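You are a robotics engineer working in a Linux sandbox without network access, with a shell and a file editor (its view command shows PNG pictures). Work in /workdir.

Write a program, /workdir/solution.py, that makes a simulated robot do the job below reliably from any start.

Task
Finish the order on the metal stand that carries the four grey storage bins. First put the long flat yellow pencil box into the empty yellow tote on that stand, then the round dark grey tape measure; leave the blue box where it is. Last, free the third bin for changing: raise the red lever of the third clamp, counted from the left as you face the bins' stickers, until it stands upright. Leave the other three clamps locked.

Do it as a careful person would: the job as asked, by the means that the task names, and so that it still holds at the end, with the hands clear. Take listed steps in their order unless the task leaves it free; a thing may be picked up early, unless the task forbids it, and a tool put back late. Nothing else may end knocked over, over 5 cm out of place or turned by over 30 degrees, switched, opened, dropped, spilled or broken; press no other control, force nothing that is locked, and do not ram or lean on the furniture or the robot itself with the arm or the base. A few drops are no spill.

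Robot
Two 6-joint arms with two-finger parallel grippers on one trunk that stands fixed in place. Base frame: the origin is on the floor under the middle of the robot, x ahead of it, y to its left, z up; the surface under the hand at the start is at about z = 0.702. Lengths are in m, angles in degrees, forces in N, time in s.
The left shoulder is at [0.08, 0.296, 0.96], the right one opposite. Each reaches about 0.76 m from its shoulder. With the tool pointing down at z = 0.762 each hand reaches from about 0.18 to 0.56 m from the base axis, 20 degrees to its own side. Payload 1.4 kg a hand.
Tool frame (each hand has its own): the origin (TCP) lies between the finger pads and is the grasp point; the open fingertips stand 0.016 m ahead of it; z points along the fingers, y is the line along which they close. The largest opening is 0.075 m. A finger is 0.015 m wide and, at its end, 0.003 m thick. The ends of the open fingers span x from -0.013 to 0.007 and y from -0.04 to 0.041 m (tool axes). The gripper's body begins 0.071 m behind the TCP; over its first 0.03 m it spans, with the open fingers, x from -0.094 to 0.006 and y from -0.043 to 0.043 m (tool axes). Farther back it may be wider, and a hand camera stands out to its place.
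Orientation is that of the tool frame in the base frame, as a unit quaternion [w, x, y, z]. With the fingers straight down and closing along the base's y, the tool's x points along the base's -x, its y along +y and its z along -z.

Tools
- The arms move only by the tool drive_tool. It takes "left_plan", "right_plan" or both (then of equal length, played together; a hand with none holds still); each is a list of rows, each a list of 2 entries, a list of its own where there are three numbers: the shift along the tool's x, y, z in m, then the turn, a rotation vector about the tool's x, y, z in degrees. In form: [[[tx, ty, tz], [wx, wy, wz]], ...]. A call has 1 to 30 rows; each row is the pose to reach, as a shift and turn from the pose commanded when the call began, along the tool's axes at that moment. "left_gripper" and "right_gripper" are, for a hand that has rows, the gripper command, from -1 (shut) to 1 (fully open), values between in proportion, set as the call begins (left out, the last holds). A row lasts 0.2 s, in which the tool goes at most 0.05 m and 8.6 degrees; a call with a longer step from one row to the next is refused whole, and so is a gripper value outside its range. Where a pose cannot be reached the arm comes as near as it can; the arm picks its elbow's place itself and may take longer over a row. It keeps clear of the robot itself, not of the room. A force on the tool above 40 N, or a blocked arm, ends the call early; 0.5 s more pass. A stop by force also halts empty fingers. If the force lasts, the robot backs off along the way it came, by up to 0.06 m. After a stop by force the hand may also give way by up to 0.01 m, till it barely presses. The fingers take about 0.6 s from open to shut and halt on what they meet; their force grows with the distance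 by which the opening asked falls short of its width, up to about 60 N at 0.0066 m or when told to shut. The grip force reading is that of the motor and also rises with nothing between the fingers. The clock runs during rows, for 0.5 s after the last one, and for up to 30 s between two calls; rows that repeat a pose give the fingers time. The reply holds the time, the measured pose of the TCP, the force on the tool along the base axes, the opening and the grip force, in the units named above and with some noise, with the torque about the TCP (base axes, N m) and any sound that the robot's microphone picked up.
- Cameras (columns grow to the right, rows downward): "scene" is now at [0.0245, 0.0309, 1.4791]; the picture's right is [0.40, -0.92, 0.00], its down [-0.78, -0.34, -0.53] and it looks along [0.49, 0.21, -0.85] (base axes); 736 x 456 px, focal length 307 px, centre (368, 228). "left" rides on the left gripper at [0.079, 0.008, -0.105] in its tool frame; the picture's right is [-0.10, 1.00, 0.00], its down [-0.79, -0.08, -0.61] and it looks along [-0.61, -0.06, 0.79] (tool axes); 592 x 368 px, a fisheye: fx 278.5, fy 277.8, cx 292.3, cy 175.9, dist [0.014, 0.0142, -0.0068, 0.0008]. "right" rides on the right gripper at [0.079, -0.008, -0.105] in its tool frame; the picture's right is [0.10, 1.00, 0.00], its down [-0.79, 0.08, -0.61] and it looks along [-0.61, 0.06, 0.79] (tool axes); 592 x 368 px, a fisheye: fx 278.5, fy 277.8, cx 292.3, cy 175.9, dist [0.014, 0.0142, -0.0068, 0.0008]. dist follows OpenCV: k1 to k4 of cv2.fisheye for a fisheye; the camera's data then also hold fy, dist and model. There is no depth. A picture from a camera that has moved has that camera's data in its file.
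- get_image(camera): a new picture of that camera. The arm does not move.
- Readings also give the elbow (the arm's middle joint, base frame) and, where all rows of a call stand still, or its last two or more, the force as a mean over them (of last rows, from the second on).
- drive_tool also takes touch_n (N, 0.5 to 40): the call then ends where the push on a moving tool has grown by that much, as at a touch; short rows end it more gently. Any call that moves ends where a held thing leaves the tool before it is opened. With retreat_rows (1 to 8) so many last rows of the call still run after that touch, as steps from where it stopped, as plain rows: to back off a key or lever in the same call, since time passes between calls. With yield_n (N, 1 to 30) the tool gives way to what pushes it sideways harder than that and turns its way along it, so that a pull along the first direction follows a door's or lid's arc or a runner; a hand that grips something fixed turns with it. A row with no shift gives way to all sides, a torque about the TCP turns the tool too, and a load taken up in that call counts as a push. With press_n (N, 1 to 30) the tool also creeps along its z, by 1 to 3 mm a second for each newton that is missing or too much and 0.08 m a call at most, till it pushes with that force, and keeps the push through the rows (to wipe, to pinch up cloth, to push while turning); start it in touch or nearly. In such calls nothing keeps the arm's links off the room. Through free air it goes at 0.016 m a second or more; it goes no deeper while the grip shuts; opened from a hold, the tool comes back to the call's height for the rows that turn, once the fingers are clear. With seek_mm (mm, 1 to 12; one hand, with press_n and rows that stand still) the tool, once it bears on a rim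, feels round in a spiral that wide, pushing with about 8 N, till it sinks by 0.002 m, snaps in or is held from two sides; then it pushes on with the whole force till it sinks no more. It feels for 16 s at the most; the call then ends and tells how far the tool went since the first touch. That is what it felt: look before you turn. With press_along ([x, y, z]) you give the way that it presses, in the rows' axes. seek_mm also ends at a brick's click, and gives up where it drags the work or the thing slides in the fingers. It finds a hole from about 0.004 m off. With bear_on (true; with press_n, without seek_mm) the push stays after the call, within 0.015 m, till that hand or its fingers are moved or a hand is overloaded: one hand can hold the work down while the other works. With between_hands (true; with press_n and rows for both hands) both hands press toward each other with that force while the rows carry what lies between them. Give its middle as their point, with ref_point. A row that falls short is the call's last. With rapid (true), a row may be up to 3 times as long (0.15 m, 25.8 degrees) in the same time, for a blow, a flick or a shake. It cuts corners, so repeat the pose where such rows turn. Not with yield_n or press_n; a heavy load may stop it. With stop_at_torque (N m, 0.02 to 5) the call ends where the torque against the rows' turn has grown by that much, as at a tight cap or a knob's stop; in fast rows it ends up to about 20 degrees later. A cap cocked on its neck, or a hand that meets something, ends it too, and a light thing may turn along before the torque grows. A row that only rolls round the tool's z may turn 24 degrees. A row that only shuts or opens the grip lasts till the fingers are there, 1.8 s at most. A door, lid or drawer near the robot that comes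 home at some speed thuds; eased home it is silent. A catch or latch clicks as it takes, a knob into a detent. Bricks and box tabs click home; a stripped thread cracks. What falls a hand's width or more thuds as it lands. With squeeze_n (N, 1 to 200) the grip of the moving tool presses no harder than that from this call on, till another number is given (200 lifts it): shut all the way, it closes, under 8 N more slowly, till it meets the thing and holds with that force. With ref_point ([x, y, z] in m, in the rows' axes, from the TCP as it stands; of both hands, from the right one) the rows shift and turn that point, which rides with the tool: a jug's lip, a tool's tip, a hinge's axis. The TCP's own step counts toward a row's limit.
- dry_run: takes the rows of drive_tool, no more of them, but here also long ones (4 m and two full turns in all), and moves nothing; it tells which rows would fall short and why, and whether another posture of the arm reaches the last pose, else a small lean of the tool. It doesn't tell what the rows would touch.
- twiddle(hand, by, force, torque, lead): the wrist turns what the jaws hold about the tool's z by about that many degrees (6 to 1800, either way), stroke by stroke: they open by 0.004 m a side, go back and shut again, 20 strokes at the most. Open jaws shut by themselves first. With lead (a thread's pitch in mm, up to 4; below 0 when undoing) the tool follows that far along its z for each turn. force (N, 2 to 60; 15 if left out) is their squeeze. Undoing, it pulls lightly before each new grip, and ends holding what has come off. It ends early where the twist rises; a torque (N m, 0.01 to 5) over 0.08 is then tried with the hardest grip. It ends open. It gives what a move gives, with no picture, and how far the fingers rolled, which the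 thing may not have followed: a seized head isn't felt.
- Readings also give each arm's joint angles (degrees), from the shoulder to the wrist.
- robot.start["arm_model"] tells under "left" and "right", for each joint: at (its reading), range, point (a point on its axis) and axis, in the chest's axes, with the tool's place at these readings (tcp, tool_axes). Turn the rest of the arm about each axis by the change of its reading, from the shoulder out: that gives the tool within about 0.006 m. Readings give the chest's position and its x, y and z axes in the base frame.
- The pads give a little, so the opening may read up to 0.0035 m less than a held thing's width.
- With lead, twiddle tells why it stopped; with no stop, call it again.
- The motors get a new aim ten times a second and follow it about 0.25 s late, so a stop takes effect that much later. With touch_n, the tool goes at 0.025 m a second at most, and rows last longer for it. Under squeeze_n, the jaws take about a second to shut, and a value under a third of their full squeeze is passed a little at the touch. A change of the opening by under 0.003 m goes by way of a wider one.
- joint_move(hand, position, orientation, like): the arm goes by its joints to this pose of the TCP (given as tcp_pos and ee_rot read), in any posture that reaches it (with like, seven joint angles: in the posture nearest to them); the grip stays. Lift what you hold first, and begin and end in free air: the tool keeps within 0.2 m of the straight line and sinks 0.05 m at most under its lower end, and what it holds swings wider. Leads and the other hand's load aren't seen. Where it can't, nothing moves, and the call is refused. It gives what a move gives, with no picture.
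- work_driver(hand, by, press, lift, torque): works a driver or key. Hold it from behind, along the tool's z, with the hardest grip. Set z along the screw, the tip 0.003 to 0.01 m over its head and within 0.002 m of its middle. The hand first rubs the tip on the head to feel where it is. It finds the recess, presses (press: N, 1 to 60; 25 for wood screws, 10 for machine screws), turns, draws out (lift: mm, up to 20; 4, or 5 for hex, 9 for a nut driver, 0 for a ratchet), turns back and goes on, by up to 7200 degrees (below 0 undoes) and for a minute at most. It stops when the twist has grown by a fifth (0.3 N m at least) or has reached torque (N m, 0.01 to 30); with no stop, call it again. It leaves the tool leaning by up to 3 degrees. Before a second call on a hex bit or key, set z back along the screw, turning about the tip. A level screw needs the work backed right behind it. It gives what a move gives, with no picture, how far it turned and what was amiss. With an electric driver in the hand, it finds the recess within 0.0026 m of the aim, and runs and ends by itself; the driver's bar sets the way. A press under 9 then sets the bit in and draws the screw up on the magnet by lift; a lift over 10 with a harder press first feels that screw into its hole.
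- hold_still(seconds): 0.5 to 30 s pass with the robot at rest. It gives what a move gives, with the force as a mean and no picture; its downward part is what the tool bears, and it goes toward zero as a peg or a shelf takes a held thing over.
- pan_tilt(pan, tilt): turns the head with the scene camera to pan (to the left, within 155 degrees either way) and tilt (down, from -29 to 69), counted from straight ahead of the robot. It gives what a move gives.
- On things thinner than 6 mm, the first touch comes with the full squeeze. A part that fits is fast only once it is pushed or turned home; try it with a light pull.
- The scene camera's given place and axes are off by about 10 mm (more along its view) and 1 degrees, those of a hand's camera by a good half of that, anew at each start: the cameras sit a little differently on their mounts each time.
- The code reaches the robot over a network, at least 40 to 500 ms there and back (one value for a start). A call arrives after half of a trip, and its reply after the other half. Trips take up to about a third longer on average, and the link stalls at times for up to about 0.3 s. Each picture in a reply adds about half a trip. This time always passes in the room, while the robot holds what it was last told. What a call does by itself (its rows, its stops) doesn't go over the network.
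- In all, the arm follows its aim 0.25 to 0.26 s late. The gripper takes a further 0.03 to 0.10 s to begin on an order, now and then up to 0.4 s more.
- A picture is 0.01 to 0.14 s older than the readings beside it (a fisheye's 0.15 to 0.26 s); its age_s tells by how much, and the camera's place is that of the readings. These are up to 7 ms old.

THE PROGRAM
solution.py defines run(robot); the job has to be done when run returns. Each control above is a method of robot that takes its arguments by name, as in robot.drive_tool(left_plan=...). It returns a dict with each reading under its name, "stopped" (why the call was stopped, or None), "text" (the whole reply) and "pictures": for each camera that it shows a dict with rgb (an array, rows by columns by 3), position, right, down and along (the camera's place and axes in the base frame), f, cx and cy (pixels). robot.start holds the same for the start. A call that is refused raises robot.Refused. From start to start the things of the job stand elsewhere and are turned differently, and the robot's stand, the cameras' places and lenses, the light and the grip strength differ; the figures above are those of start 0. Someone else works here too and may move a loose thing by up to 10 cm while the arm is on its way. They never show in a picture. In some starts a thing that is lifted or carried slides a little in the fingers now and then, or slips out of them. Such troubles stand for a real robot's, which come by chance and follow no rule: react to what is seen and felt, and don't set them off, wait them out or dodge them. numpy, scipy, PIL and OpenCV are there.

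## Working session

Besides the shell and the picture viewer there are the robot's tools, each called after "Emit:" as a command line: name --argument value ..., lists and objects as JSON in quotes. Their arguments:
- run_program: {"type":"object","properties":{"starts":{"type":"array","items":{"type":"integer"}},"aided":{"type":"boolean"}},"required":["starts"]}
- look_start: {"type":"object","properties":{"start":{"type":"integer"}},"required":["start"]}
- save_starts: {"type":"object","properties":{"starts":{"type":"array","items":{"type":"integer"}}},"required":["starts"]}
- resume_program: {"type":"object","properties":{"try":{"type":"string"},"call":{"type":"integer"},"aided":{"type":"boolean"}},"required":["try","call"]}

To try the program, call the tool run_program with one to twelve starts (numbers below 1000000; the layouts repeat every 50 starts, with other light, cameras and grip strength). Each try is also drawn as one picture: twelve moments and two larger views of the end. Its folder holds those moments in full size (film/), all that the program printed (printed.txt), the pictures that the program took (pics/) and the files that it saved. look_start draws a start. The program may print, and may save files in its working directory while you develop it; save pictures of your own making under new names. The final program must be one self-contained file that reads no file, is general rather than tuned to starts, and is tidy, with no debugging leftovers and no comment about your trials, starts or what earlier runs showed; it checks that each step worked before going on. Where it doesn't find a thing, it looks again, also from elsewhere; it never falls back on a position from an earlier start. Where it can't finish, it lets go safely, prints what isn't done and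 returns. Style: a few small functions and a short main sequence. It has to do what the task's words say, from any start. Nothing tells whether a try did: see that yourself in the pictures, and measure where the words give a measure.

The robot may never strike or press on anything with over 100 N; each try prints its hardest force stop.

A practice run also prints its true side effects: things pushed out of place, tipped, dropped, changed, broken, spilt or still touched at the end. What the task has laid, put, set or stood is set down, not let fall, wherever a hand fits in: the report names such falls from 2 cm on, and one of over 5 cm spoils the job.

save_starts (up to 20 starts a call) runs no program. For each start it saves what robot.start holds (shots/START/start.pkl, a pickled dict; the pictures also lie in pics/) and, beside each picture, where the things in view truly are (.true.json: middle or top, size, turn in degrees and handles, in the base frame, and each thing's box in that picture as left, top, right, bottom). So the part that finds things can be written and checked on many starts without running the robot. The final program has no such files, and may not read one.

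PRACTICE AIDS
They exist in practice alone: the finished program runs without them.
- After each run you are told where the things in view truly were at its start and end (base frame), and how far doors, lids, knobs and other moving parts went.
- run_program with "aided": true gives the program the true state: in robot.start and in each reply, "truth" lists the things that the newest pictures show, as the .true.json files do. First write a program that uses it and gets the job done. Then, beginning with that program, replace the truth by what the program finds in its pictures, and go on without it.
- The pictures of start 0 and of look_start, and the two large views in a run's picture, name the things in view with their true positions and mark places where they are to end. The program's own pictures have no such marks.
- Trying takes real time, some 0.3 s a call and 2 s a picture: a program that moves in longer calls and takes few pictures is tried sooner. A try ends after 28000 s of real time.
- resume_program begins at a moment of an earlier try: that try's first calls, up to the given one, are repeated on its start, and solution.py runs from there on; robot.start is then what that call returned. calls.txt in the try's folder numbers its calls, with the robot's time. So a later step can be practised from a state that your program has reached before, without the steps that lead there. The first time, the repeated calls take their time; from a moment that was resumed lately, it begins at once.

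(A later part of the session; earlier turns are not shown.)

```bash
cd /workdir && cat src/a_head.py src/b_plan.py
```

```text
"""Packs the pencil box and the tape measure into the tote, then opens the third clamp.

The head camera finds everything roughly and the hand cameras guide the last centimetres.
Where no one arm reaches both an item and the tote's floor, one hand sets the item down
at a spot on the stand that both reach, and the other takes it on from there.
"""
from dataclasses import dataclass, field, replace
from itertools import product

import cv2
import numpy as np
from scipy.ndimage import map_coordinates
from scipy.optimize import least_squares, minimize
from scipy.spatial.transform import Rotation

X, Y, Z = np.eye(3)
BOX, TAPE, BLUE, TOTE, HANDLE = "pencil box", "tape measure", "blue box", "tote", "red handle"

# The stand and the things on it (m).
TOP = 0.702
HALF_SIZE = {BOX: (0.09, 0.03, 0.0125), TAPE: (0.035, 0.016, 0.0335),
             BLUE: (0.05, 0.035, 0.0225), TOTE: (0.121, 0.176, 0.12), HANDLE: (0.032, 0.011, 0.006)}
TOTE_TAPER, TOTE_CORNER, TOTE_FLOOR = 0.022, 0.03, 0.005
PIVOT_HEIGHT, CLAMP_PITCH = 0.028, 0.48
OUTER_HANDLES = np.array([(-0.0765, 0.95, 0.018), (-0.0765, -0.484, 0.018)])  # from the third pivot
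PIVOT_TO_EDGE, PIVOT_TO_BINS, BIN_HEIGHT = 0.38, 0.095, 0.31
LEVER_REST, UPRIGHT, HANDLE_RADIUS = np.radians(12.6), np.radians(75), 0.08
LEVER_STROKE = [(0, 0.085, 0.022), (10, 0.085, 0.009), (20, 0.088, 0.009), (30, 0.09, 0.009),
                (40, 0.088, 0.009), (50, 0.085, 0.009), (62, 0.08, 0.009), (75, 0.08, 0.009),
                (88, 0.08, 0.009)]  # fingertips: degrees up, m along and under it

# The arms (m, rad). Joints: swing, shoulder, elbow, wrist pitch, wrist yaw, roll.
SIDE = {"left": 1, "right": -1}
SHOULDER, UPPER, FORE, WRIST, HAND, CRANK = 0.02, 0.264, 0.2522, 0.074, 0.1664, 0.044
BEND = np.radians(13.76)
LOW, HIGH = np.radians([[-100, -30, 28, -83, -80, -113], [100, 112, 165, 83, 80, 113]])
OVERRUN = 0.06  # how far a correction may go past these limits
STIFFNESS = np.array([80, 80, 80, 10, 10, 10])  # N m per rad
NUDGE = 1e-5
NUDGES = np.vstack([np.zeros(6), NUDGE * np.eye(6)])  # for slopes by the joint angles
OPEN, FINGERTIP = 0.075, 0.016
FINGER = np.array([(-41.2, 0, -35), (-26.3, 0, -12), (-15.7, 0, 4), (-4.6, 0, 16), (7, 0, 16), (7, 2.4, 16),
                   (7, 7.3, -10.9), (7, 23.4, -49.3), (7, 23.4, -66)]) / 1000  # outline for the hand camera
HAND_CAMERA = np.array([0.079, 0, -0.105])
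CRUISE = TOP + 0.33  # a height of the tool that clears the tote
SQUEEZE = 40  # N
SLIDE = 0.04  # how far a load may slide toward the fingertips unnoticed
PUSH = 0.07  # how far a thing that cannot be gripped where it lies is pushed
ROOM = 0.045  # clearance beyond which a pose counts as quite free
EXTRA_CARRY = 3.0  # cost of one more pick and set-down, as against that of tight clearances
ON_STAND = (0.05, 0.05, 1e-4, 1e-4, 1e-4, 0.5)  # how far off a guessed pose may be (m, rad)
BY_HAND = (0.02, 0.02, 0.012, 0.05, 0.05, 0.1)


class Setback(Exception):
    """A step did not work out; the job may go on after a fresh look."""


@dataclass
class Thing:
    """A loose thing: its middle, its axes (x the long one, z up) and half its size along them."""
    name: str
    p: np.ndarray
    R: np.ndarray
    half: np.ndarray
    share: float = 0.0  # how much of its outline showed in the picture

    @property
    def yaw(self):
        return np.arctan2(self.R[1, 0], self.R[0, 0])

    @property
    def tipped(self):
        return self.half[2] != HALF_SIZE[self.name][2]


@dataclass
class Scene:
    """What is known of the stand: the third lever's pivot, the tote and the small things."""
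    pivot: np.ndarray = None
    tote: Thing = None
    items: dict = field(default_factory=dict)
    mishaps: list = field(default_factory=list)  # postures at which a pick or a set-down failed

    def without(self, name):
        return replace(self, items={n: t for n, t in self.items.items() if n != name})

    def in_tote(self, place):
        return outside_tote(place[:3], self.tote) < 0


# ---------------------------------------------------------------- geometry

def turn(axes, *angles):
    """Rotation matrices from turns about the named moving axes."""
    angles = np.stack(np.broadcast_arrays(*angles), -1)
    return Rotation.from_euler(axes, angles.reshape(-1, len(axes))).as_matrix().reshape(
        angles.shape[:-1] + (3, 3))


def grid(*ranges):
    return np.array(list(product(*ranges)), float)


def apply(R, v):
    return np.einsum("...ij,...j->...i", R, v)


def dot(a, b):
    return (a * b).sum(-1)


def norm(v):
    return np.sqrt(dot(v, v))


BALL = np.vstack([np.eye(3), -np.eye(3), grid(*[(-0.58, 0.58)] * 3)])


def resting(name, x, y, yaw):
    half = np.array(HALF_SIZE[name])
    return Thing(name, np.array([x, y, TOP + half[2]]), turn("Z", yaw), half)


def lever_point(pivot, angle, radius, under=0.0):
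    """A point so far along the lever and so far under it, the lever raised by this angle."""
    local = -np.multiply.outer(radius, X) - np.multiply.outer(under, Z)
    return pivot + apply(turn("Y", angle + LEVER_REST), local)


def handle_at(pivot, angle=0.0):
    return Thing(HANDLE, lever_point(pivot, angle, HANDLE_RADIUS), turn("Y", angle + LEVER_REST),
                 np.array(HALF_SIZE[HANDLE]))


def arm_base(hand):
    return np.array([0.06, 0.3 * SIDE[hand], 0.96])


def forward(hand, q):
    """Tool position, tool axes and the centres of balls that cover the forearm and wrist."""
    swing, shoulder, elbow, pitch, yaw, roll = np.moveaxis(q, -1, 0)[..., None]
    out = np.cos(swing) * X + np.sin(swing) * Y

    def way(angle):
        return out * np.sin(angle) + Z * np.cos(angle)

    link, under = way(shoulder + elbow + pitch), way(shoulder + elbow + pitch + np.pi / 2)
    knuckle = (arm_base(hand) + SHOULDER * out + UPPER * way(shoulder)
               + FORE * way(shoulder + elbow - BEND))
    wrist = knuckle + WRIST * link
    z = link * np.cos(yaw) + np.cross(Z, out) * np.sin(yaw)
    x = under * np.cos(roll) + np.cross(z, under) * np.sin(roll)
    balls = [knuckle - back * way(shoulder + elbow) for back in (0.2, 0.15, 0.1, 0.05, 0)]
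    balls += [wrist, wrist - 0.06 * under, knuckle - 0.04 * under + 0.02 * link]
    return wrist + HAND * z + CRANK * x, np.stack([x, np.cross(z, x), z], -1), np.stack(balls, -2)


ARM_RADII = [0.032, 0.03, 0.03, 0.03, 0.042, 0.035, 0.04, 0.035]


def inverse(hand, p, R):
    """Joint angles for tool poses; a pose out of reach gives angles beyond the limits."""
    x, z = R[..., 0], R[..., 2]
    wrist = p - HAND * z - CRANK * x - arm_base(hand)
    swing = np.arctan2(wrist[..., 1], wrist[..., 0])
    out = np.cos(swing)[..., None] * X + np.sin(swing)[..., None] * Y
    slope = np.arctan2(dot(z, out), z[..., 2]) % (2 * np.pi)
    u = dot(wrist, out) - SHOULDER - WRIST * np.sin(slope)
    v = wrist[..., 2] - WRIST * np.cos(slope)
    fold = np.arccos(np.clip((u * u + v * v - UPPER ** 2 - FORE ** 2) / (2 * UPPER * FORE), -1, 1))
    shoulder = np.arctan2(u, v) - np.arctan2(FORE * np.sin(fold), UPPER + FORE * np.cos(fold))
    under = out * np.cos(slope)[..., None] - Z * np.sin(slope)[..., None]
    yaw = np.arcsin(np.clip(dot(z, np.cross(Z, out)), -1, 1))
    roll = np.arctan2(dot(x, np.cross(z, under)), dot(x, under))
    return np.stack([swing, shoulder, fold + BEND, slope - shoulder - fold - BEND, yaw, roll], -1)


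def reachable(q, spare=0.0):
    return ((q >= LOW + spare) & (q <= HIGH - spare)).all(-1)


def limited(q):
    return np.clip(q, LOW - OVERRUN, HIGH + OVERRUN)


def shifted(hand, q, by):
    """Joint angles that put the tool so far from where these angles put it."""
    p, R, _ = forward(hand, q)
    return limited(inverse(hand, p + by, R))


def hand_balls(gap):
    """Balls (x, y, z, radius) in the tool frame that cover the gripper at this opening."""
    balls = [(0.088, 0, -0.117, 0.022), (0.05, 0, -0.12, 0.016), (0.01, 0, -0.12, 0.022),
             (-0.044, 0, -0.11, 0.033), (-0.078, 0, -0.08, 0.016)]
    for side in (-1, 1):
        y = side * gap / 2
        balls += [(-0.003, y, 0.01, 0.006), (-0.012, y, -0.018, 0.014), (-0.03, y, -0.045, 0.02)]
        balls += [(x, side * max(gap / 2 + 0.014, 0.032), -0.066, 0.012) for x in (-0.082, -0.003)]
    return np.array(balls)


def thing_balls(thing):
    """Balls that fill a thing, in the frame that its pose is given in."""
    radius = thing.half.min()
    along = np.linspace(-1, 1, int(thing.half[0] / 0.016) + 1)
    inner = np.unique(grid(along, (-1, 1), (-1, 1)) * (thing.half - radius), axis=0)
    return np.c_[thing.p + inner @ thing.R.T, np.full(len(inner), radius)]


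def box_distance(local, half):
    beyond = np.abs(local) - half
    return norm(np.maximum(beyond, 0)) + np.minimum(beyond.max(-1), 0)


def outside_tote(points, tote):
    """Level distance from the tote's wall, below zero within it."""
    inset = np.clip(1 - (points[..., 2:] - TOP) / (2 * tote.half[2]), 0, 1) * TOTE_TAPER
    local = ((points - tote.p) @ tote.R)[..., :2]
    return box_distance(local, tote.half[:2] - inset - TOTE_CORNER) - TOTE_CORNER


def clearance(points, radii, scene):
    """Free room round the balls of one body, which has to be on one side of the tote's wall.

    Room to low things, which are passed slowly, counts double.
    """
    x, y, z = np.moveaxis(points - (scene.pivot[0], scene.pivot[1], TOP), -1, 0)
    wall, over = outside_tote(points, scene.tote), z - 2 * scene.tote.half[2]
    side = np.sign(np.take_along_axis(wall, z.argmin(-1)[..., None], -1))
    tote = np.where(over > 0, np.hypot(wall, over), np.maximum(side * wall, over))
    bins = np.maximum(PIVOT_TO_BINS - x, z - BIN_HEIGHT)
    beside = (y + CLAMP_PITCH / 2) % CLAMP_PITCH - CLAMP_PITCH / 2
    low = [box_distance(np.stack([x, beside, z], -1), (0.11, 0.015, 0.06))]
    low += [box_distance((points - t.p) @ t.R, t.half) for t in scene.items.values()]
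    return np.minimum(np.minimum(tote, bins) - radii, 2 * (np.min(low, 0) - radii))


def body(hand, q, balls):
    """Centres and radii of the arm's balls and of the given ones, which ride with the tool."""
    p, R, arm = forward(hand, q)
    riding = p[..., None, :] + balls[:, :3] @ np.swapaxes(R, -1, -2)
    return np.concatenate([arm, riding], -2), np.r_[ARM_RADII, balls[:, 3]]


def crowding(room):
    """The cost of having only so much clearance."""
    return np.where(room > 0.003, (np.maximum(ROOM - room, 0) / 0.02) ** 3, np.inf)


# ---------------------------------------------------------------- planning

def densify(path, step=0.04):
    """The same joint path in steps of at most so many radians."""
    legs = [np.linspace(a, b, int(np.abs(b - a).max() / step) + 2)[1:]
            for a, b in zip(path[:-1], path[1:])]
    return np.vstack([path[0], *legs])


def resample(path, along, at):
    return np.stack([np.interp(at, along, joint) for joint in path.T], -1)


def reach(hand, p, R):
    """Joint angles for a tool pose, the tool leaning outward as far as the arm needs."""
    swing = inverse(hand, p, R)[0]
    options = inverse(hand, p, turn("ZYZ", swing, -np.radians(np.arange(0, 70, 0.5)), -swing) @ R)
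    excess = np.maximum(np.maximum(options - HIGH, LOW - options), 0)[:, :5].sum(1)
    return limited(options[excess.argmin()])


def climb(hand, q, height):
    """Joint path straight up to a height."""
    p, R, _ = forward(hand, q)
    return [q] + [reach(hand, np.r_[p[:2], z], R) for z in np.arange(height, p[2] + 0.003, -0.02)[::-1]]


def resting_posture(hand, loaded=False):
    """A posture out of the head's sight; a load is kept over the stand."""
    return np.radians([20 * SIDE[hand], 18, 70, 70, 0, 0] if loaded else [70 * SIDE[hand], 5, 85, 65, 0, 0])


def lookout(hand, place):
    """A posture high over the stand from which the hand's camera looks down on this place."""
    way = place - arm_base(hand)
    q = np.radians(grid((-20, -10, 0, 10, 20), range(-20, 56, 5), range(32, 120, 5), (60, 70, 80),
                        (-25, 0, 25), (-100, -50, 0, 50, 100)))
    q[:, 0] += np.arctan2(way[1], way[0])
    p, R, _ = forward(hand, q)
    sight = place - p - apply(R, HAND_CAMERA)
    off_centre = (dot(sight, R[..., 0]) / norm(sight) + 0.4) ** 2 + (dot(sight, R[..., 1]) / norm(sight)) ** 4
    return q[(off_centre + 30 * (p[:, 2] - CRUISE) ** 2 + 10 * norm(sight[:, :2]) ** 2).argmin()]


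def travel_room(hand, q, balls, scene):
    points, radii = body(hand, q, balls)
    return np.minimum(clearance(points, radii, scene), 1.5 * (points[..., 2] - radii - TOP))


def relax(hand, path, balls, scene):
    """Shortens a joint path while pushing it away from the obstacles."""
    along = np.r_[0, np.cumsum(norm(np.diff(forward(hand, path)[0], axis=0)) + 0.002)]
    path = resample(path, along, np.linspace(0, along[-1], int(along[-1] / 0.025) + 4))
    weight, unit = np.array([12, 12, 8, 4, 4, 1.2]), 0.05

    def cost(flat):
        q = flat.reshape(-1, 6) * unit
        lack = np.maximum(ROOM + 0.01 - travel_room(hand, q + NUDGES[:, None], balls, scene), 0)
        near = ((lack / 0.03) ** 3).sum(-1)
        steps = np.diff(np.vstack([path[0], q, path[-1]]), axis=0)
        slope = (near[1:] - near[0]).T / NUDGE - 2 * weight * np.diff(steps, axis=0)
        return near[0].sum() + (weight * steps ** 2).sum(), slope.ravel() * unit

    best = minimize(cost, path[1:-1].ravel() / unit, jac=True, method="L-BFGS-B",
                    bounds=list(zip(LOW / unit, HIGH / unit)) * (len(path) - 2), options={"maxiter": 60})
    return densify(np.vstack([path[0], best.x.reshape(-1, 6) * unit, path[-1]]))


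def route(hand, start, goal, balls, scene):
    """A clear joint path: low and direct if there is room, else over the tote's rim."""

    def spare(path):
        room = travel_room(hand, path, balls, scene).min(-1)
        return room.min() - min(room[0], room[-1], 0.03)

    paths = []
    for height in (0, TOP + 0.18, TOP + 0.38):
        paths.append(densify(climb(hand, start, height) + climb(hand, goal, height)[::-1]))
        paths.append(relax(hand, paths[-1], balls, scene))
        if spare(paths[-1]) > -0.004:
            return paths[-1]
    best = max(paths, key=spare)
    if spare(best) < -0.02:
        raise Setback("no clear way for the arm")
    return best


def grips_for(thing):
    """Ways to hold a thing from above: tool positions and axes in its frame, and their costs."""
    shifts = (-0.04, -0.02, 0, 0.02, 0.04) if thing.half[0] > 0.06 else (0,)
    shift, lean = grid(shifts, np.radians(range(-35, 36, 7))).T
    cost = (shift / 0.025) ** 2 + (lean / 0.6) ** 2
    return shift[:, None] * X + 0.005 * Z, turn("Y", np.pi + lean), cost


def release_gap(thing):
    return min(2 * thing.half[1] + 0.016, OPEN)


def tips_below(R, gap):
    """How far the lower fingertip hangs under the grasp point."""
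    return np.abs(R[..., 2, :]) @ (0.007, gap / 2, FINGERTIP)


def holding_poses(thing, spots, grip_p, grip_R):
    """Tool poses (grips by spots) that hold the thing at spots (x, y, floor, yaw, bank, cost)."""
    axes = turn("ZX", spots[:, 3], spots[:, 4])
    p = spots[:, :3] + thing.half[2] * Z + apply(axes, grip_p[:, None])
    R = axes @ grip_R[:, None]
    too_low = np.maximum(spots[:, 2] + tips_below(R, release_gap(thing)) + 0.001 - p[..., 2], 0)
    return p + too_low[..., None] * axes[..., 2], R


def spot_costs(hand, thing, spots, grip_p, grip_R, gap, scene):
    """How hard it is to hold the thing with each grip at each spot; infinite if impossible."""
    p, R = holding_poses(thing, spots, grip_p, grip_R)
    q = inverse(hand, p, R)
    able = reachable(q, 0.07)
    points, radii = body(hand, q[able], hand_balls(gap))
    above = np.where(radii > 0.01, 3 * (points[..., 2] - radii - TOP), 1)
    cost = np.full(able.shape, np.inf)
    cost[able] = crowding(np.minimum(clearance(points, radii, scene), above).min(-1))
    return cost + spots[:, 5] + sum(1.5 * np.exp(-(norm(q - bad) / 0.15) ** 2) for bad in scene.mishaps)


def footprints(thing, spots):
    """The thing's balls as it rests at each spot."""
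    balls = thing_balls(replace(thing, p=thing.half[2] * Z, R=np.eye(3)))
    return spots[:, None, :3] + apply(turn("Z", spots[:, 3])[:, None], balls[:, :3]), balls[:, 3]


def free_spots(thing, spots, scene):
    """Those spots at which the thing has room, the cramped ones at a higher cost."""
    spots[:, 5] += crowding(clearance(*footprints(thing, spots), scene).min(-1) + 0.005)
    return spots[np.isfinite(spots[:, 5])]


def pick_spots(thing):
    """Where the thing lies, with the twists and banks that the closing jaws can take up."""
    twists, steepest = ((-0.35, 0, 0.35), 0.55) if thing.half[1] < 0.02 else ((0,), 0.32)
    flip, twist, bank = grid((0, np.pi), twists, np.linspace(-steepest, steepest, 15)).T
    cost = (twist / 0.2) ** 2 + (2.5 * bank / steepest) ** 2
    return np.c_[np.tile(thing.p - thing.half[2] * Z, (len(cost), 1)), thing.yaw + flip + twist, bank, cost]


def varied(thing, spots):
    """The spots also half a turn round, and with the thing banked a little."""
    flip, bank = grid((0, np.pi), (-0.12, 0, 0.12)).T
    change = np.c_[np.zeros((len(flip), 3)), flip, bank, (bank * thing.half[2] / 0.0025) ** 2]
    return (spots + change[:, None]).reshape(-1, 6)


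def least_by_spot(cost):
    """The least cost at each spot, out of the costs of all grips at the varied spots."""
    return np.min(np.split(cost.min(0), 6), 0)


def tote_spots(thing, scene):
    """Free spots on the tote's floor, and at a higher cost on the pencil box if that lies there."""
    x, y, yaw = grid(np.linspace(-0.06, 0.06, 9), np.linspace(-0.1, 0.1, 9),
                     np.radians(range(0, 180, 15))).T
    places = scene.tote.p[:2] + np.c_[x, y] @ scene.tote.R[:2, :2].T
    spots = [np.c_[places, 0 * x + TOP + TOTE_FLOOR, scene.tote.yaw + yaw, 0 * x, 0 * x]]
    box = scene.items.get(BOX)
    if box and scene.in_tote(box.p) and not box.tipped:
        spots += [np.r_[box.p + box.R @ (along, 0, box.half[2] + 0.002), box.yaw + twist, 0, 2 + abs(twist)]
                  for along, twist in grid(np.linspace(-0.05, 0.05, 5), np.radians(range(-90, 90, 15)))]
    return free_spots(thing, np.vstack(spots), scene)


def leave_room(thing, spots, later, scene):
    """Adds to each spot in the tote the cost of setting a later thing down beside it."""
    others = tote_spots(later, scene)
    grip_p, grip_R, grip_cost = grips_for(later)
    cost = [spot_costs(hand, later, varied(later, others), grip_p, grip_R, release_gap(later), scene)
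            + grip_cost[:, None] for hand in SIDE]
    cost = least_by_spot(np.vstack(cost))
    others, cost = others[cost < 10], cost[cost < 10]
    points, radii = footprints(replace(later, half=later.half + 0.012 * Y), others)
    for spot in spots:
        local = ((points - spot[:3]) @ turn("Z", spot[3]))[..., :2]
        room = (box_distance(local, thing.half[:2]) - radii).min(-1)
        spot[5] += (cost + crowding(2 * room)).min(initial=12)
    return spots


def stand_spots(thing, across, scene):
    """Free spots on the front of the stand's top, at these places across it."""
    edge = scene.pivot[0] - PIVOT_TO_EDGE
    spots = grid(edge + np.arange(0.05, 0.2, 0.02), across, [TOP], np.radians(range(0, 180, 20)), [0], [0])
    points, radii = footprints(thing, spots)
    spots[:, 5] = (norm(spots[:, :2] - thing.p[:2])
                   + 0.5 * crowding((points[..., 0] - radii - edge).min(-1) - 0.005))
    return free_spots(thing, spots[(outside_tote(points, scene.tote) > 0).all(-1)], scene)


def relay_spots(thing, taker, goals, scene):
    """Spots on the stand from which the taker's hand can bring the thing on to the goals."""
    spots = stand_spots(thing, np.arange(-0.26, 0.2, 0.025), scene)
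    grip_p, grip_R, cost = grips_for(thing)
    cost = cost + spot_costs(taker, thing, goals, grip_p, grip_R, release_gap(thing), scene).min(1)
    onward = cost[:, None] + spot_costs(taker, thing, varied(thing, spots), grip_p, grip_R, OPEN, scene)
    spots[:, 5] = least_by_spot(onward) + EXTRA_CARRY
    return varied(thing, spots[np.isfinite(spots[:, 5])])


@dataclass
class Move:
    """One carry: the hand, its grip, and the spots where it picks the thing up and sets it down."""
    thing: Thing
    hand: str
    grip_p: np.ndarray
    grip_R: np.ndarray
    origin: np.ndarray
    goal: np.ndarray
    cost: float

    def pose(self, spot):
        p, R = holding_poses(self.thing, spot[None], self.grip_p, self.grip_R)
        return p[0, 0], R[0, 0]


def easiest_carry(hand, thing, goals, scene):
    grip_p, grip_R, grip_cost = grips_for(thing)
    origins = pick_spots(thing)
    pick = spot_costs(hand, thing, origins, grip_p, grip_R, OPEN, scene)
    place = spot_costs(hand, thing, goals, grip_p, grip_R, release_gap(thing), scene)
    total = grip_cost + pick.min(1) + place.min(1, initial=np.inf)
    g = total.argmin()
    goal = goals[place[g].argmin()] if len(goals) else None
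    return Move(thing, hand, grip_p[[g]], grip_R[[g]], origins[pick[g].argmin()], goal, total[g])


def resting_spot(move, scene):
    """A spot on the stand at which to give up a carry."""
    spots = varied(move.thing, stand_spots(move.thing, np.arange(-0.4, 0.6, 0.025), scene))
    spots = np.vstack([np.r_[move.origin[:5], 10], spots])
    return spots[spot_costs(move.hand, move.thing, spots, move.grip_p, move.grip_R, OPEN, scene).argmin()]


def toward_tote(name, scene, later):
    """The easiest carry of a thing into the tote, or else to within the other hand's reach."""
    thing, rest = scene.items[name], scene.without(name)
    goals = tote_spots(thing, rest)
    if later:
        goals = leave_room(thing, goals, resting(later, 0, 0, 0), rest)
    goals = varied(thing, goals)
    moves = [easiest_carry(hand, thing, spots, rest)
             for hand, other in (("left", "right"), ("right", "left"))
             for spots in (goals, relay_spots(thing, other, goals, rest))]
    return min(moves, key=lambda move: move.cost)


def plan_move(name, scene, later):
    """The next carry for the named thing; where the later one is in its way, that goes aside."""
    move = toward_tote(name, scene, later)
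    if later in scene.items and move.cost > 3 * EXTRA_CARRY:
        freed = toward_tote(name, scene.without(later), later)
        if freed.cost + 1.5 * EXTRA_CARRY < move.cost:
            thing, rest = scene.items[later], scene.without(later)
            spots = stand_spots(thing, scene.pivot[1] - np.arange(0, 0.55, 0.025), rest)
            for busy in (freed.origin, freed.goal):
                spots = spots[norm(spots[:, :2] - busy[:2]) > 0.17]
            spots[:, 5] += sum(norm(spots[:, :2] - other.p[:2]) < 0.12 for other in rest.items.values())
            aside = easiest_carry("right", thing, varied(thing, spots), rest)
            if aside.cost + freed.cost + EXTRA_CARRY < move.cost:
                return aside
    return move


def plan_push(thing, scene):
    """The hand and the two postures between which shut fingertips push a thing into the open."""
    rest, options = scene.without(thing.name), []
    R = turn("ZYZ", *np.radians(grid(range(0, 360, 30), (130, 145, 160, 175), range(0, 360, 30))).T)
    for hand, angle in product(SIDE, np.radians(range(0, 360, 30))):
        way = turn("Z", thing.yaw + angle) @ X
        spots = np.array([np.r_[thing.p[:2] + d * way[:2], TOP, thing.yaw] for d in np.linspace(0, PUSH, 5)])
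        points, radii = footprints(thing, spots)
        to_edge = points[..., 0] - radii - scene.pivot[0] + PIVOT_TO_EDGE
        room = np.minimum(clearance(points, radii, rest), to_edge).min(-1)
        if room.min() < min(room[0] - 0.015, 0.01) or to_edge[-1].min() < 0.01:
            continue
        behind = 0.025 + 1 / np.abs(way @ thing.R / thing.half).max()
        tips = np.array([spots[0, :3] - behind * way, spots[-1, :3] - (behind - 0.02) * way]) + 0.008 * Z
        q = inverse(hand, tips[:, None] - FINGERTIP * R[..., 2], R)
        cost = np.where(reachable(q, 0.07).all(0), 2 * R[:, 2, 2] - 50 * min(room[-1], 0.1), np.inf)
        for postures, obstacles in zip(q, (scene, rest)):
            cost += 0.3 * crowding(clearance(*body(hand, postures, hand_balls(0)), obstacles).min(-1))
        options.append((cost.min() + np.sin(2 * angle) ** 2, hand, q[:, cost.argmin()]))
    cost, hand, path = min(options, key=lambda option: option[0], default=(np.inf, None, None))
    if not np.isfinite(cost):
        raise Setback(f"neither hand gets at the {thing.name}")
    return hand, path


def plan_stroke(hand, scene):
    """Joint path that takes the shut fingertips under the third lever and up, and its cost."""
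    angle, radius, under = np.transpose(LEVER_STROKE)
    tips = lever_point(scene.pivot - 0.006 * SIDE[hand] * Y, np.radians(angle), radius, under)
    heading, slope, roll = np.radians(grid(range(-5, 86, 5), range(10, 46, 5), range(-135, 136, 15))).T
    R = turn("ZYZ", -SIDE[hand] * heading, np.pi / 2 + slope, roll)
    entry = tips[0] - 0.05 * turn("Z", -SIDE[hand] * heading) @ X
    total, paths = np.zeros(1), None
    for tip in np.broadcast_arrays(entry, *tips):
        q = inverse(hand, tip - FINGERTIP * R[..., 2], R)
        able = reachable(q, 0.07)
        q = q[able]
        points, radii = body(hand, q, hand_balls(0))
        far = norm(points - tip[able, None]) > 0.06
        room = np.minimum(clearance(points, radii, scene), 2 * (points[..., 2] - radii - TOP))
        cost = crowding(np.where(far, room, 1).min(-1)) + (slope[able] / 0.5) ** 2
        q, cost = q[np.isfinite(cost)], cost[np.isfinite(cost)]
        if not len(q):
            return None, np.inf
        if paths is None:
            total, paths = cost, q[:, None]
            continue
        ways = total + 30 * norm(q[:, None] - paths[:, -1]) ** 2
        total = ways.min(1) + cost
        paths = np.concatenate([paths[ways.argmin(1)], q[:, None]], 1)
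    return paths[total.argmin()], total.min()
```

```bash
cd /workdir && cat src/c_vision.py src/d_arm.py
```

```text
# ---------------------------------------------------------------- vision

class Camera:
    """A picture's camera; mount is the shift and turn by which it sits off its given place."""

    def __init__(self, picture, mount):
        axes = np.stack([picture["right"], picture["down"], picture["along"]], 1)
        self.place = picture["position"] + axes @ mount[:3]
        self.axes = axes @ cv2.Rodrigues(mount[3:])[0]
        self.focal = np.array([picture["f"], picture.get("fy", picture["f"])])
        self.centre = np.array([picture["cx"], picture["cy"]]) - 0.5
        self.bend = np.r_[picture["dist"][::-1], 1] if picture.get("model") == "fisheye" else None

    def pixels(self, points):
        local = (points - self.place) @ self.axes
        if self.bend is None:
            scale = 1 / np.maximum(local[..., 2], 0.01)
        else:
            off = norm(local[..., :2]) + 1e-9
            angle = np.arctan2(off, local[..., 2])
            scale = angle * np.polyval(self.bend, angle ** 2) / off
        return self.centre + self.focal * local[..., :2] * scale[..., None]

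    def scale(self, points):
        """Pixels to the metre at these points."""
        return self.focal[0] / norm(points - self.place)

    def at_height(self, pixels, z):
        flat = (pixels - self.centre) / self.focal
        off = angle = norm(flat)[..., None] + 1e-9
        for _ in range(4):
            angle = np.arctan(off) if self.bend is None else off / np.polyval(self.bend, angle ** 2)
        rays = np.concatenate([flat / off * np.sin(angle), np.cos(angle)], -1) @ self.axes.T
        return self.place + rays * (z - self.place[2]) / np.minimum(rays[..., 2:], -1e-3)


class View(Camera):
    """A camera with its picture, the colour cast taken out, and a mask of what is hidden in it."""

    def __init__(self, picture, mount=np.zeros(6)):
        super().__init__(picture, mount)
        rgb = cv2.GaussianBlur(picture["rgb"].astype(np.float32), (0, 0), 0.7) + 1
        grey = rgb[(rgb.min(-1) > 0.75 * rgb.max(-1)) & (rgb.max(-1) < 245)
                   & (rgb[..., 1] > np.percentile(rgb[..., 1], 75))]
        self.rgb = rgb / (np.median(grey / grey.mean(-1, keepdims=True), 0) if len(grey) > 10000 else 1)
        self.hidden = np.ones(rgb.shape[:2], np.uint8)
        self.hidden[3:-3, 3:-3] = 0

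    def cue(self, name):
        """An image in which the named thing is brighter than its surroundings, by about one."""
        r, g, b = np.moveaxis(self.rgb, -1, 0)
        if name == TAPE:
            light = self.rgb.max(-1) + np.maximum(r - b, 0)
            return -np.log(np.minimum(light, np.percentile(light, 78)) + 5)
        if name == BOX:
            return 5 * np.maximum(np.minimum(r - b, 1.5 * (g - b)), -5) / np.percentile(g, 85)
        colours = {TOTE: np.minimum(r, g) - b, BLUE: 2.5 * (b - r), HANDLE: r - g - 2 * np.maximum(g - b, 0)}
        return np.clip(2.2 * colours[name] / (self.rgb.mean(-1) + 15), 0, 1)

    def cover(self, points, margin=1):
        """A mask of the convex shape that these points span."""
        chords = np.linspace(points[:, None], points, 5).reshape(-1, 3)
        hull = cv2.convexHull(np.clip(self.pixels(chords), -2000, 2000).round().astype(np.int32))
        mask = cv2.fillConvexPoly(np.zeros_like(self.hidden), hull, 1)
        return cv2.polylines(mask, [hull], True, 1, 2 * margin - 1)


def sample(image, pixels):
    return map_coordinates(image, [pixels[..., 1], pixels[..., 0]], order=1, mode="nearest")


def contrast(cue, pixels, outward, span=1.5):
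    return sample(cue, pixels - span * outward) - sample(cue, pixels + span * outward)


def corners(thing):
    """Points that span a thing's shape."""
    local = grid((-1, 1), (-1, 1), (-1, 1)) * thing.half
    if thing.name == TAPE:
        arc = np.linspace(0, np.pi, 11)
        arch = np.vstack([np.c_[np.cos(arc), np.sin(arc)], grid((-1, 1), [-0.7]), grid((-0.8, 0.8), [-1])])
        local = np.array([(x, side, z) for x, z in arch for side in (-1, 1)])
        local = local[:, [0, 1, 2] if thing.half[2] > thing.half[1] else [0, 2, 1]] * thing.half
    if thing.name == TOTE:
        local[:, :2] -= np.sign(local[:, :2]) * (TOTE_CORNER + TOTE_TAPER * (local[:, 2:] < 0))
        local = (local[:, None] + TOTE_CORNER * turn("Z", np.arange(16) * np.pi / 8) @ X).reshape(-1, 3)
    return thing.p + local @ thing.R.T


def trace(camera, line, count):
    """Points spread along a line as the camera sees it, and the way across it in the picture."""
    along = np.r_[0, np.cumsum(norm(np.diff(camera.pixels(line), axis=0)))]
    at = (np.arange(count) + 0.5) / count * along[-1]
    points = resample(line, along, at)
    way = camera.pixels(resample(line, along, at + 0.05)) - camera.pixels(points)
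    return points, way[:, ::-1] * (1, -1) / (norm(way)[:, None] + 1e-9)


def outline(camera, thing, count=90):
    """Points along a thing's outline, and the way outward in the picture."""
    points = corners(thing)
    sight = points - camera.place
    axis = (sight / norm(sight)[:, None]).mean(0)
    across = np.cross(axis, camera.axes[:, 0])
    flat = sight @ np.c_[np.cross(across, axis), across] / np.maximum(sight @ axis, 0.01)[:, None]
    ring = cv2.convexHull(flat.astype(np.float32), returnPoints=False).ravel()
    return trace(camera, points[np.r_[ring, ring[0]]], count)


def tape_likeness(view, cue, tape):
    """What speaks for a tape measure within this outline (a light hub) less what does not (yellow)."""
    long, wide, high = tape.R.T
    face, up = (high, wide) if tape.tipped else (wide, high)
    angles = np.arange(12)[:, None] * np.pi / 6
    facing = face @ (view.place - tape.p) / norm(view.place - tape.p)
    ring = tape.p + tape.half.min() * face * np.sign(facing)
    ring = ring + 0.022 * (np.cos(angles) * long + np.sin(angles) * up)
    case = sample(cue, view.pixels(tape.p + 0.7 * (corners(tape) - tape.p)))
    hub = np.percentile(case, 70) - np.percentile(sample(cue, view.pixels(ring)), 70)
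    inside = view.cover(tape.p + 0.8 * (corners(tape) - tape.p))
    yellow = inside & (view.hidden == 0) & (view.cue(TOTE) > 0.4)
    return min(0.5 * hub, 0.1 + 0.4 * abs(facing)) - 2 * yellow.sum() / (inside.sum() + 1)


def fit(view, cue, guess, doubt, reaches):
    """Draws a thing's outline onto the edges in the picture.

    doubt is how far the guess may be off (shift in m, then turn in rad) and reaches how many
    pixels to search in each round.
    """
    change, thing = np.zeros(6), guess

    def moved(change):
        shift, spin = (change * doubt).reshape(2, 3)
        return replace(guess, p=guess.p + shift, R=cv2.Rodrigues(spin)[0] @ guess.R)

    def misses(change):
        trial = moved(change)
        return dot(view.pixels(trial.p + local @ trial.R.T) - edges, outward)

    for reach in reaches:
        points, outward = outline(view, thing)
        pixels, local = view.pixels(points), (points - thing.p) @ thing.R
        offsets = np.linspace(-reach, reach, 41)
        probes = pixels[:, None] + offsets[:, None] * outward[:, None]
        steps = contrast(cue, probes, outward[:, None]) * (sample(view.hidden, probes) == 0)
        edges = pixels + offsets[(steps * (1 - 0.5 * (offsets / reach) ** 2)).argmax(1), None] * outward
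        weight = np.clip((steps.max(1) - 0.08) / 0.25, 0, 1) * (sample(view.hidden, pixels) == 0)
        for _ in range(3):
            miss = misses(change)
            slope = np.stack([misses(change + step) - miss for step in 1e-3 * np.eye(6)]) / 1e-3
            pull = slope * weight / (1 + (3 * miss / reach) ** 2) / (2 + reach / 2) ** 2
            change = change - np.linalg.solve(pull @ slope.T + np.eye(6), pull @ miss + change)
        thing = moved(change)
    points, outward = outline(view, thing)
    pixels = view.pixels(points)
    steps = contrast(cue, pixels, outward, max(0.0025 * view.scale(thing.p), 1.5))
    found = np.where(sample(view.hidden, pixels), 0.3, np.tanh(steps / 0.5))
    return replace(thing, share=found.mean() + (tape_likeness(view, cue, thing) if thing.name == TAPE else 0))


def locate(view, guesses, spread, doubt, cue=None):
    """The thing that shows best within spread metres of any of these guesses, or None."""
    if not guesses:
        return None
    cue = view.cue(guesses[0].name) if cue is None else cue
    shifts = grid(*[np.linspace(-spread, spread, 25)] * 2, (-0.012, 0, 0.012) if doubt is BY_HAND else [0])
    blur = max(spread / 15 * view.scale(guesses[0].p), 0.8)
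    slopes = np.array(np.gradient(cv2.GaussianBlur(cue, (0, 0), blur))[::-1])
    slopes *= (view.hidden == 0) / np.sqrt((slopes ** 2).sum(0) + (0.1 / blur) ** 2)
    ranked = [(0, guesses[0])]
    for guess in guesses:
        points, outward = outline(view, guess, 60)
        pixels = view.pixels(points + shifts[:, None])
        rise = sample(slopes[0], pixels) @ outward[:, 0] + sample(slopes[1], pixels) @ outward[:, 1]
        ranked.append((rise.min(), replace(guess, p=guess.p + shifts[rise.argmin()])))
    ranked.sort(key=lambda entry: entry[0])
    fits = [fit(view, cue, guess, doubt, np.geomspace(5 * blur, 2, 5)) for tipped in (False, True)
            for guess in [guess for _, guess in ranked if guess.tipped == tipped][:4]]
    thing = max(fits, key=lambda thing: thing.share - 0.1 * thing.tipped)
    return thing if thing.share > (0.33 if thing.name == TOTE else 0.42) else None


def blobs(view, mask, height, least_area):
    """Where the patches of a mask lie, taken to be at that height; the largest first."""
    _, _, stats, centres = cv2.connectedComponentsWithStats(mask.astype(np.uint8))
    places = view.at_height(centres[1:], height)
    areas = stats[1:, cv2.CC_STAT_AREA] * ((places - view.place) @ view.axes[:, 2] / view.focal[0]) ** 2
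    return [places[i] for i in np.argsort(-areas) if areas[i] > least_area]


def calibrate_head(pictures):
    """The head camera's mount and the third pivot, from the outer red handles in several views."""
    seen = []
    for picture in pictures:
        view = View(picture)
        for place in blobs(view, view.cue(HANDLE) > 0.9, TOP + PIVOT_HEIGHT + OUTER_HANDLES[0, 2], 6e-4):
            ends = view.pixels(place + grid((-0.05, 0.05), (-0.025, 0.025), [0]))
            if place[0] < 0.9 and not sample(view.hidden, ends).any():
                seen.append((picture, view.pixels(place), place - OUTER_HANDLES))
    pairs = [(first[2][0], last[2][1]) for first, last in product(seen, seen)]
    pairs = [pair for pair in pairs if norm(pair[0] - pair[1]) < 0.12]
    if not pairs:
        raise Setback("the row of clamps is not in sight")
    rough = np.median(np.mean(pairs, 1), 0)
    marks = [(picture, pixel, handle) for picture, pixel, pivots in seen
             for handle, pivot in zip(OUTER_HANDLES, pivots) if norm(pivot - rough) < 0.13]

    def misses(x):
        off = [Camera(picture, x[:6]).pixels(rough + np.r_[x[6:8], 0] + turn("Z", x[8]) @ handle) - pixel
               for picture, pixel, handle in marks]
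        return np.r_[np.ravel(off), 0.2 * x / (0.01, 0.01, 0.02, 0.02, 0.02, 0.02, 1, 1, 0.01)]

    best = least_squares(misses, np.zeros(9), loss="soft_l1", f_scale=0.4, x_scale=0.01).x
    return best[:6], rough + np.r_[best[6:8], 0]


def finger_lines(p, R, gap):
    return [p + ((FINGER + gap / 2 * Y) * (1, side, 1))[::side] @ R.T for side in (-1, 1)]


MOUNT_SHIFTS = grid(*[np.arange(-0.0168, 0.017, 0.0012)] * 3)


def finger_match(picture, p, R):
    """How well the open fingers show where they should, for each shift of the hand camera."""
    view, score = View(picture), 0
    for line in finger_lines(p, R, OPEN):
        points, outward = trace(view, line, 30)
        pixels = view.pixels(points - (MOUNT_SHIFTS @ view.axes.T)[:, None])
        score += np.tanh(contrast(view.cue(TAPE), pixels, outward) / 0.5).sum(1)
    return score


def rough_places(view, name, region):
    """Where patches with the named thing's colour lie in this region, if seen steeply enough."""
    cue, half = view.cue(name), HALF_SIZE[name]
    size = int(view.focal[0] * 0.02 / (view.place[2] - TOP)) | 1
    if name in (BOX, TAPE):
        cue = cv2.morphologyEx(cue, cv2.MORPH_TOPHAT, np.ones((5 * size, 5 * size)))
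    mask = region & (view.hidden == 0) & (cue > (0.3 if name == BOX else 0.5))
    if name == TAPE:
        mask = cv2.morphologyEx(mask, cv2.MORPH_OPEN, np.ones((size - 2, size - 2)))
    mask = cv2.morphologyEx(mask, cv2.MORPH_CLOSE, np.ones((size, size)))
    places = blobs(view, mask, TOP + half[2], 0.5 * half[0] * half[1])
    return [place for place in places if norm(place - view.place) < 1.7 * (view.place[2] - TOP)]


def ways_to_lie(name, places, yaw=0.0):
    """Guesses at these places: upright or tipped on its side, and turned any way from this yaw."""
    long, wide, high = HALF_SIZE[name]
    ways = [((long, wide, high), twist) for twist in range(-90, 90, 9)]
    if name in (BOX, TAPE):
        ways += [((long, high, wide), twist * (2 if name == TAPE else 1)) for twist in range(-90, 90, 9)]
    return [Thing(name, np.r_[place[:2], TOP + half[2]], turn("Z", yaw + np.radians(twist)), np.array(half))
            for place, (half, twist) in product(places, ways)]


def find_things(view, pivot, names):
    """Those of the named things that show on the stand's top."""
    region = view.cover(pivot + grid((0.01 - PIVOT_TO_EDGE, 0), (-0.65, 0.8), (-PIVOT_HEIGHT, 0.02)))
    for clamp in pivot + np.outer(range(-1, 3), CLAMP_PITCH * Y):
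        region &= 1 - view.cover(clamp + grid((-0.045, 0.1), (-0.022, 0.022), (-PIVOT_HEIGHT, 0.02)))
    things = {}
    for name in names:
        places = rough_places(view, name, region)[:1 if name == TOTE else 3]
        thing = locate(view, ways_to_lie(name, places), 0.6 * max(HALF_SIZE[name]) + 0.01, ON_STAND)
        if thing:
            things[name] = thing
            region &= 1 - view.cover(corners(thing), 2)
        if thing and name == TOTE:
            view.hidden |= view.cover(corners(thing), 3)
    return things


def find_in_tote(view, scene, names):
    """Those of the named things that a view from above shows on the tote's floor."""
    places = scene.tote.p + grid((-0.035, 0.035), (-0.08, 0, 0.08), [0]) @ scene.tote.R.T
    cues = {BOX: 1.5 * np.log(view.rgb[..., 0] + 5), TAPE: view.cue(TAPE)}
    things = [locate(view, ways_to_lie(name, places), 0.05, BY_HAND, cues[name]) for name in names]
    return {thing.name: thing for thing in things if thing and scene.in_tote(thing.p)}


# ---------------------------------------------------------------- motion

class Arm:
    """One arm: its readings, the posture last commanded (aim), and its moves."""

    def __init__(self, robot, hand):
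        self.robot, self.hand = robot, hand
        self.load = None  # the held thing, in the tool frame
        self.note(robot.start)
        self.aim = self.q
        self.mount_score = finger_match(robot.start["pictures"][hand], self.p, self.R)

    def note(self, reply):
        self.p = np.array(reply[f"{self.hand}_tcp_pos"])
        self.R = Rotation.from_quat(np.roll(reply[f"{self.hand}_ee_rot"], -1)).as_matrix()
        self.q = inverse(self.hand, self.p, self.R)
        self.elbow = np.array(reply[f"{self.hand}_elbow"])
        self.gap = reply[f"{self.hand}_finger_gap"]

    def call(self, control, **arguments):
        try:
            reply = control(**arguments)
        except self.robot.Refused as refusal:
            raise Setback(refusal) from None
        self.note(reply)
        return reply

    def play(self, postures, **options):
        """Plays one row for each posture; a stop, or the loss of the load, is a setback."""
        (p0, R0, _), (p, R, _) = forward(self.hand, self.aim), forward(self.hand, postures)
        rows = np.stack([(p - p0) @ R0, Rotation.from_matrix(R0.T @ R).as_rotvec(degrees=True)], 1)
        reply = self.call(self.robot.drive_tool, **{f"{self.hand}_plan": rows.tolist()}, **options)
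        cut_short = reply["stopped"] or "out of reach" in reply["text"]
        self.aim = self.q if cut_short else postures[-1]
        if self.load and (self.gap < self.load.half.min() or "left the tool" in reply["text"]):
            name, self.load = self.load.name, None
            raise Setback(f"the {name} slipped out of the fingers")
        if cut_short:
            raise Setback(reply["stopped"] or f"the {self.hand} arm fell short")

    def drive(self, path, pace=0.035):
        """Follows a joint path with a soft start and end, at up to pace metres a row."""
        path = densify(np.vstack([self.aim, path]))
        p, R, _ = forward(self.hand, path)
        swept = Rotation.from_matrix(np.swapaxes(R[:-1], 1, 2) @ R[1:]).magnitude()
        along = np.r_[0, np.cumsum(np.maximum(norm(np.diff(p, axis=0)) / pace, swept / 0.13) + 1e-6)]
        count = int(along[-1]) + 3 if along[-1] > 1 else 1
        speed = np.minimum(np.minimum(np.arange(count) + 1, np.arange(count, 0, -1)), 3)
        stops = resample(path, along, np.cumsum(speed) / speed.sum() * along[-1])
        for part in np.array_split(stops, (count + 29) // 30):
            self.play(part)

    def balls(self):
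        loads = [self.load, replace(self.load, p=self.load.p + SLIDE * Z)] if self.load else []
        return np.vstack([hand_balls(self.gap), *map(thing_balls, loads)])

    def travel(self, goal, scene):
        self.drive(route(self.hand, self.aim, goal, self.balls(), scene))

    def settle(self, goal, within=0.0015):
        """Moves to the goal and makes up for the lag of the soft joints; gives what is left of it."""
        target = forward(self.hand, goal)[0]
        for _ in range(4):
            if norm(self.p - target) < within and np.abs(goal - self.q)[4:].max() < 0.02:
                break
            self.drive(limited(goal + np.clip(self.aim - self.q, -0.03, 0.03)), 0.015)
        return self.p - target

    def shift(self, by):
        self.drive(shifted(self.hand, self.aim, np.linspace(0.25, 1, 4)[:, None] * by), 0.015)

    def rise(self, by):
        self.drive(climb(self.hand, self.aim, self.p[2] + by), 0.02)

    def jaws(self, gap):
        self.play(self.aim[None], squeeze_n=SQUEEZE, **{f"{self.hand}_gripper": min(2 * gap / OPEN - 1, 1)})

    def lag(self):
        """How far the tool stands above its aim."""
        return self.p[2] - forward(self.hand, self.aim)[0][2]

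    def lay_down(self):
        """Goes down in small steps until something bears the load, lets go and lifts clear."""
        free = self.lag()
        for _ in range(10):
            self.shift(-0.007 * Z)
            if self.lag() - free > 0.01:
                break
        else:
            raise Setback("nothing bears the load")
        self.shift(0.005 * Z)
        gap, self.load = release_gap(self.load), None
        self.jaws(gap)
        self.rise(0.07)

    def heave(self):
        """Pushes upward a little harder each time, until what holds the tool down gives way."""
        start, height = self.aim, self.p[2]
        heights = forward(self.hand, start + NUDGES)[0][:, 2]
        give = (heights[1:] - heights[0]) / NUDGE / STIFFNESS
        for newtons in range(2, 22, 2):
            self.play(limited(start + newtons * give)[None])
            if self.p[2] > height + 0.025:
                return
        raise Setback("the lever does not give way")

    def park(self, scene):
        rest = resting_posture(self.hand, loaded=bool(self.load))
        if np.abs(self.aim - rest).max() > 0.1:
            self.travel(rest, scene)
            self.anchor()

    def anchor(self):
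        """Commands the aim outright, since rows only count from a pose that a stop leaves unknown."""
        p, R, _ = forward(self.hand, self.aim)
        orientation = np.roll(Rotation.from_matrix(R).as_quat(), 1).tolist()
        self.call(self.robot.joint_move, hand=self.hand, position=p.tolist(), orientation=orientation)

    def hide(self, view):
        """Masks the arm and its load in a view of the head's camera."""
        upper = np.linspace(arm_base(self.hand), self.elbow, 7)
        for centre, radius in [*zip(*body(self.hand, self.q, self.balls())), *product(upper, [0.05])]:
            view.hidden |= view.cover(centre + (radius + 0.012) * BALL)

    def view(self):
        """A picture of the hand's camera, the gripper masked; open fingers show how the camera sits."""
        picture = self.robot.get_image(camera=self.hand)["pictures"][self.hand]
        if self.gap > OPEN - 0.002:
            self.mount_score += finger_match(picture, self.p, self.R)
        view = View(picture, np.r_[MOUNT_SHIFTS[self.mount_score.argmax()], 0, 0, 0])
        palm = self.p + grid((-0.09, 0.007), (-0.062, 0.062), (-0.09, -0.06)) @ self.R.T
        for part in (palm, *finger_lines(self.p, self.R, self.gap)):
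            view.hidden |= view.cover(part, 4)
        return view

    def look_at(self, place, scene):
        self.travel(lookout(self.hand, np.r_[place[:2], TOP]), scene)
        view = self.view()
        self.park(scene)
        return view
```

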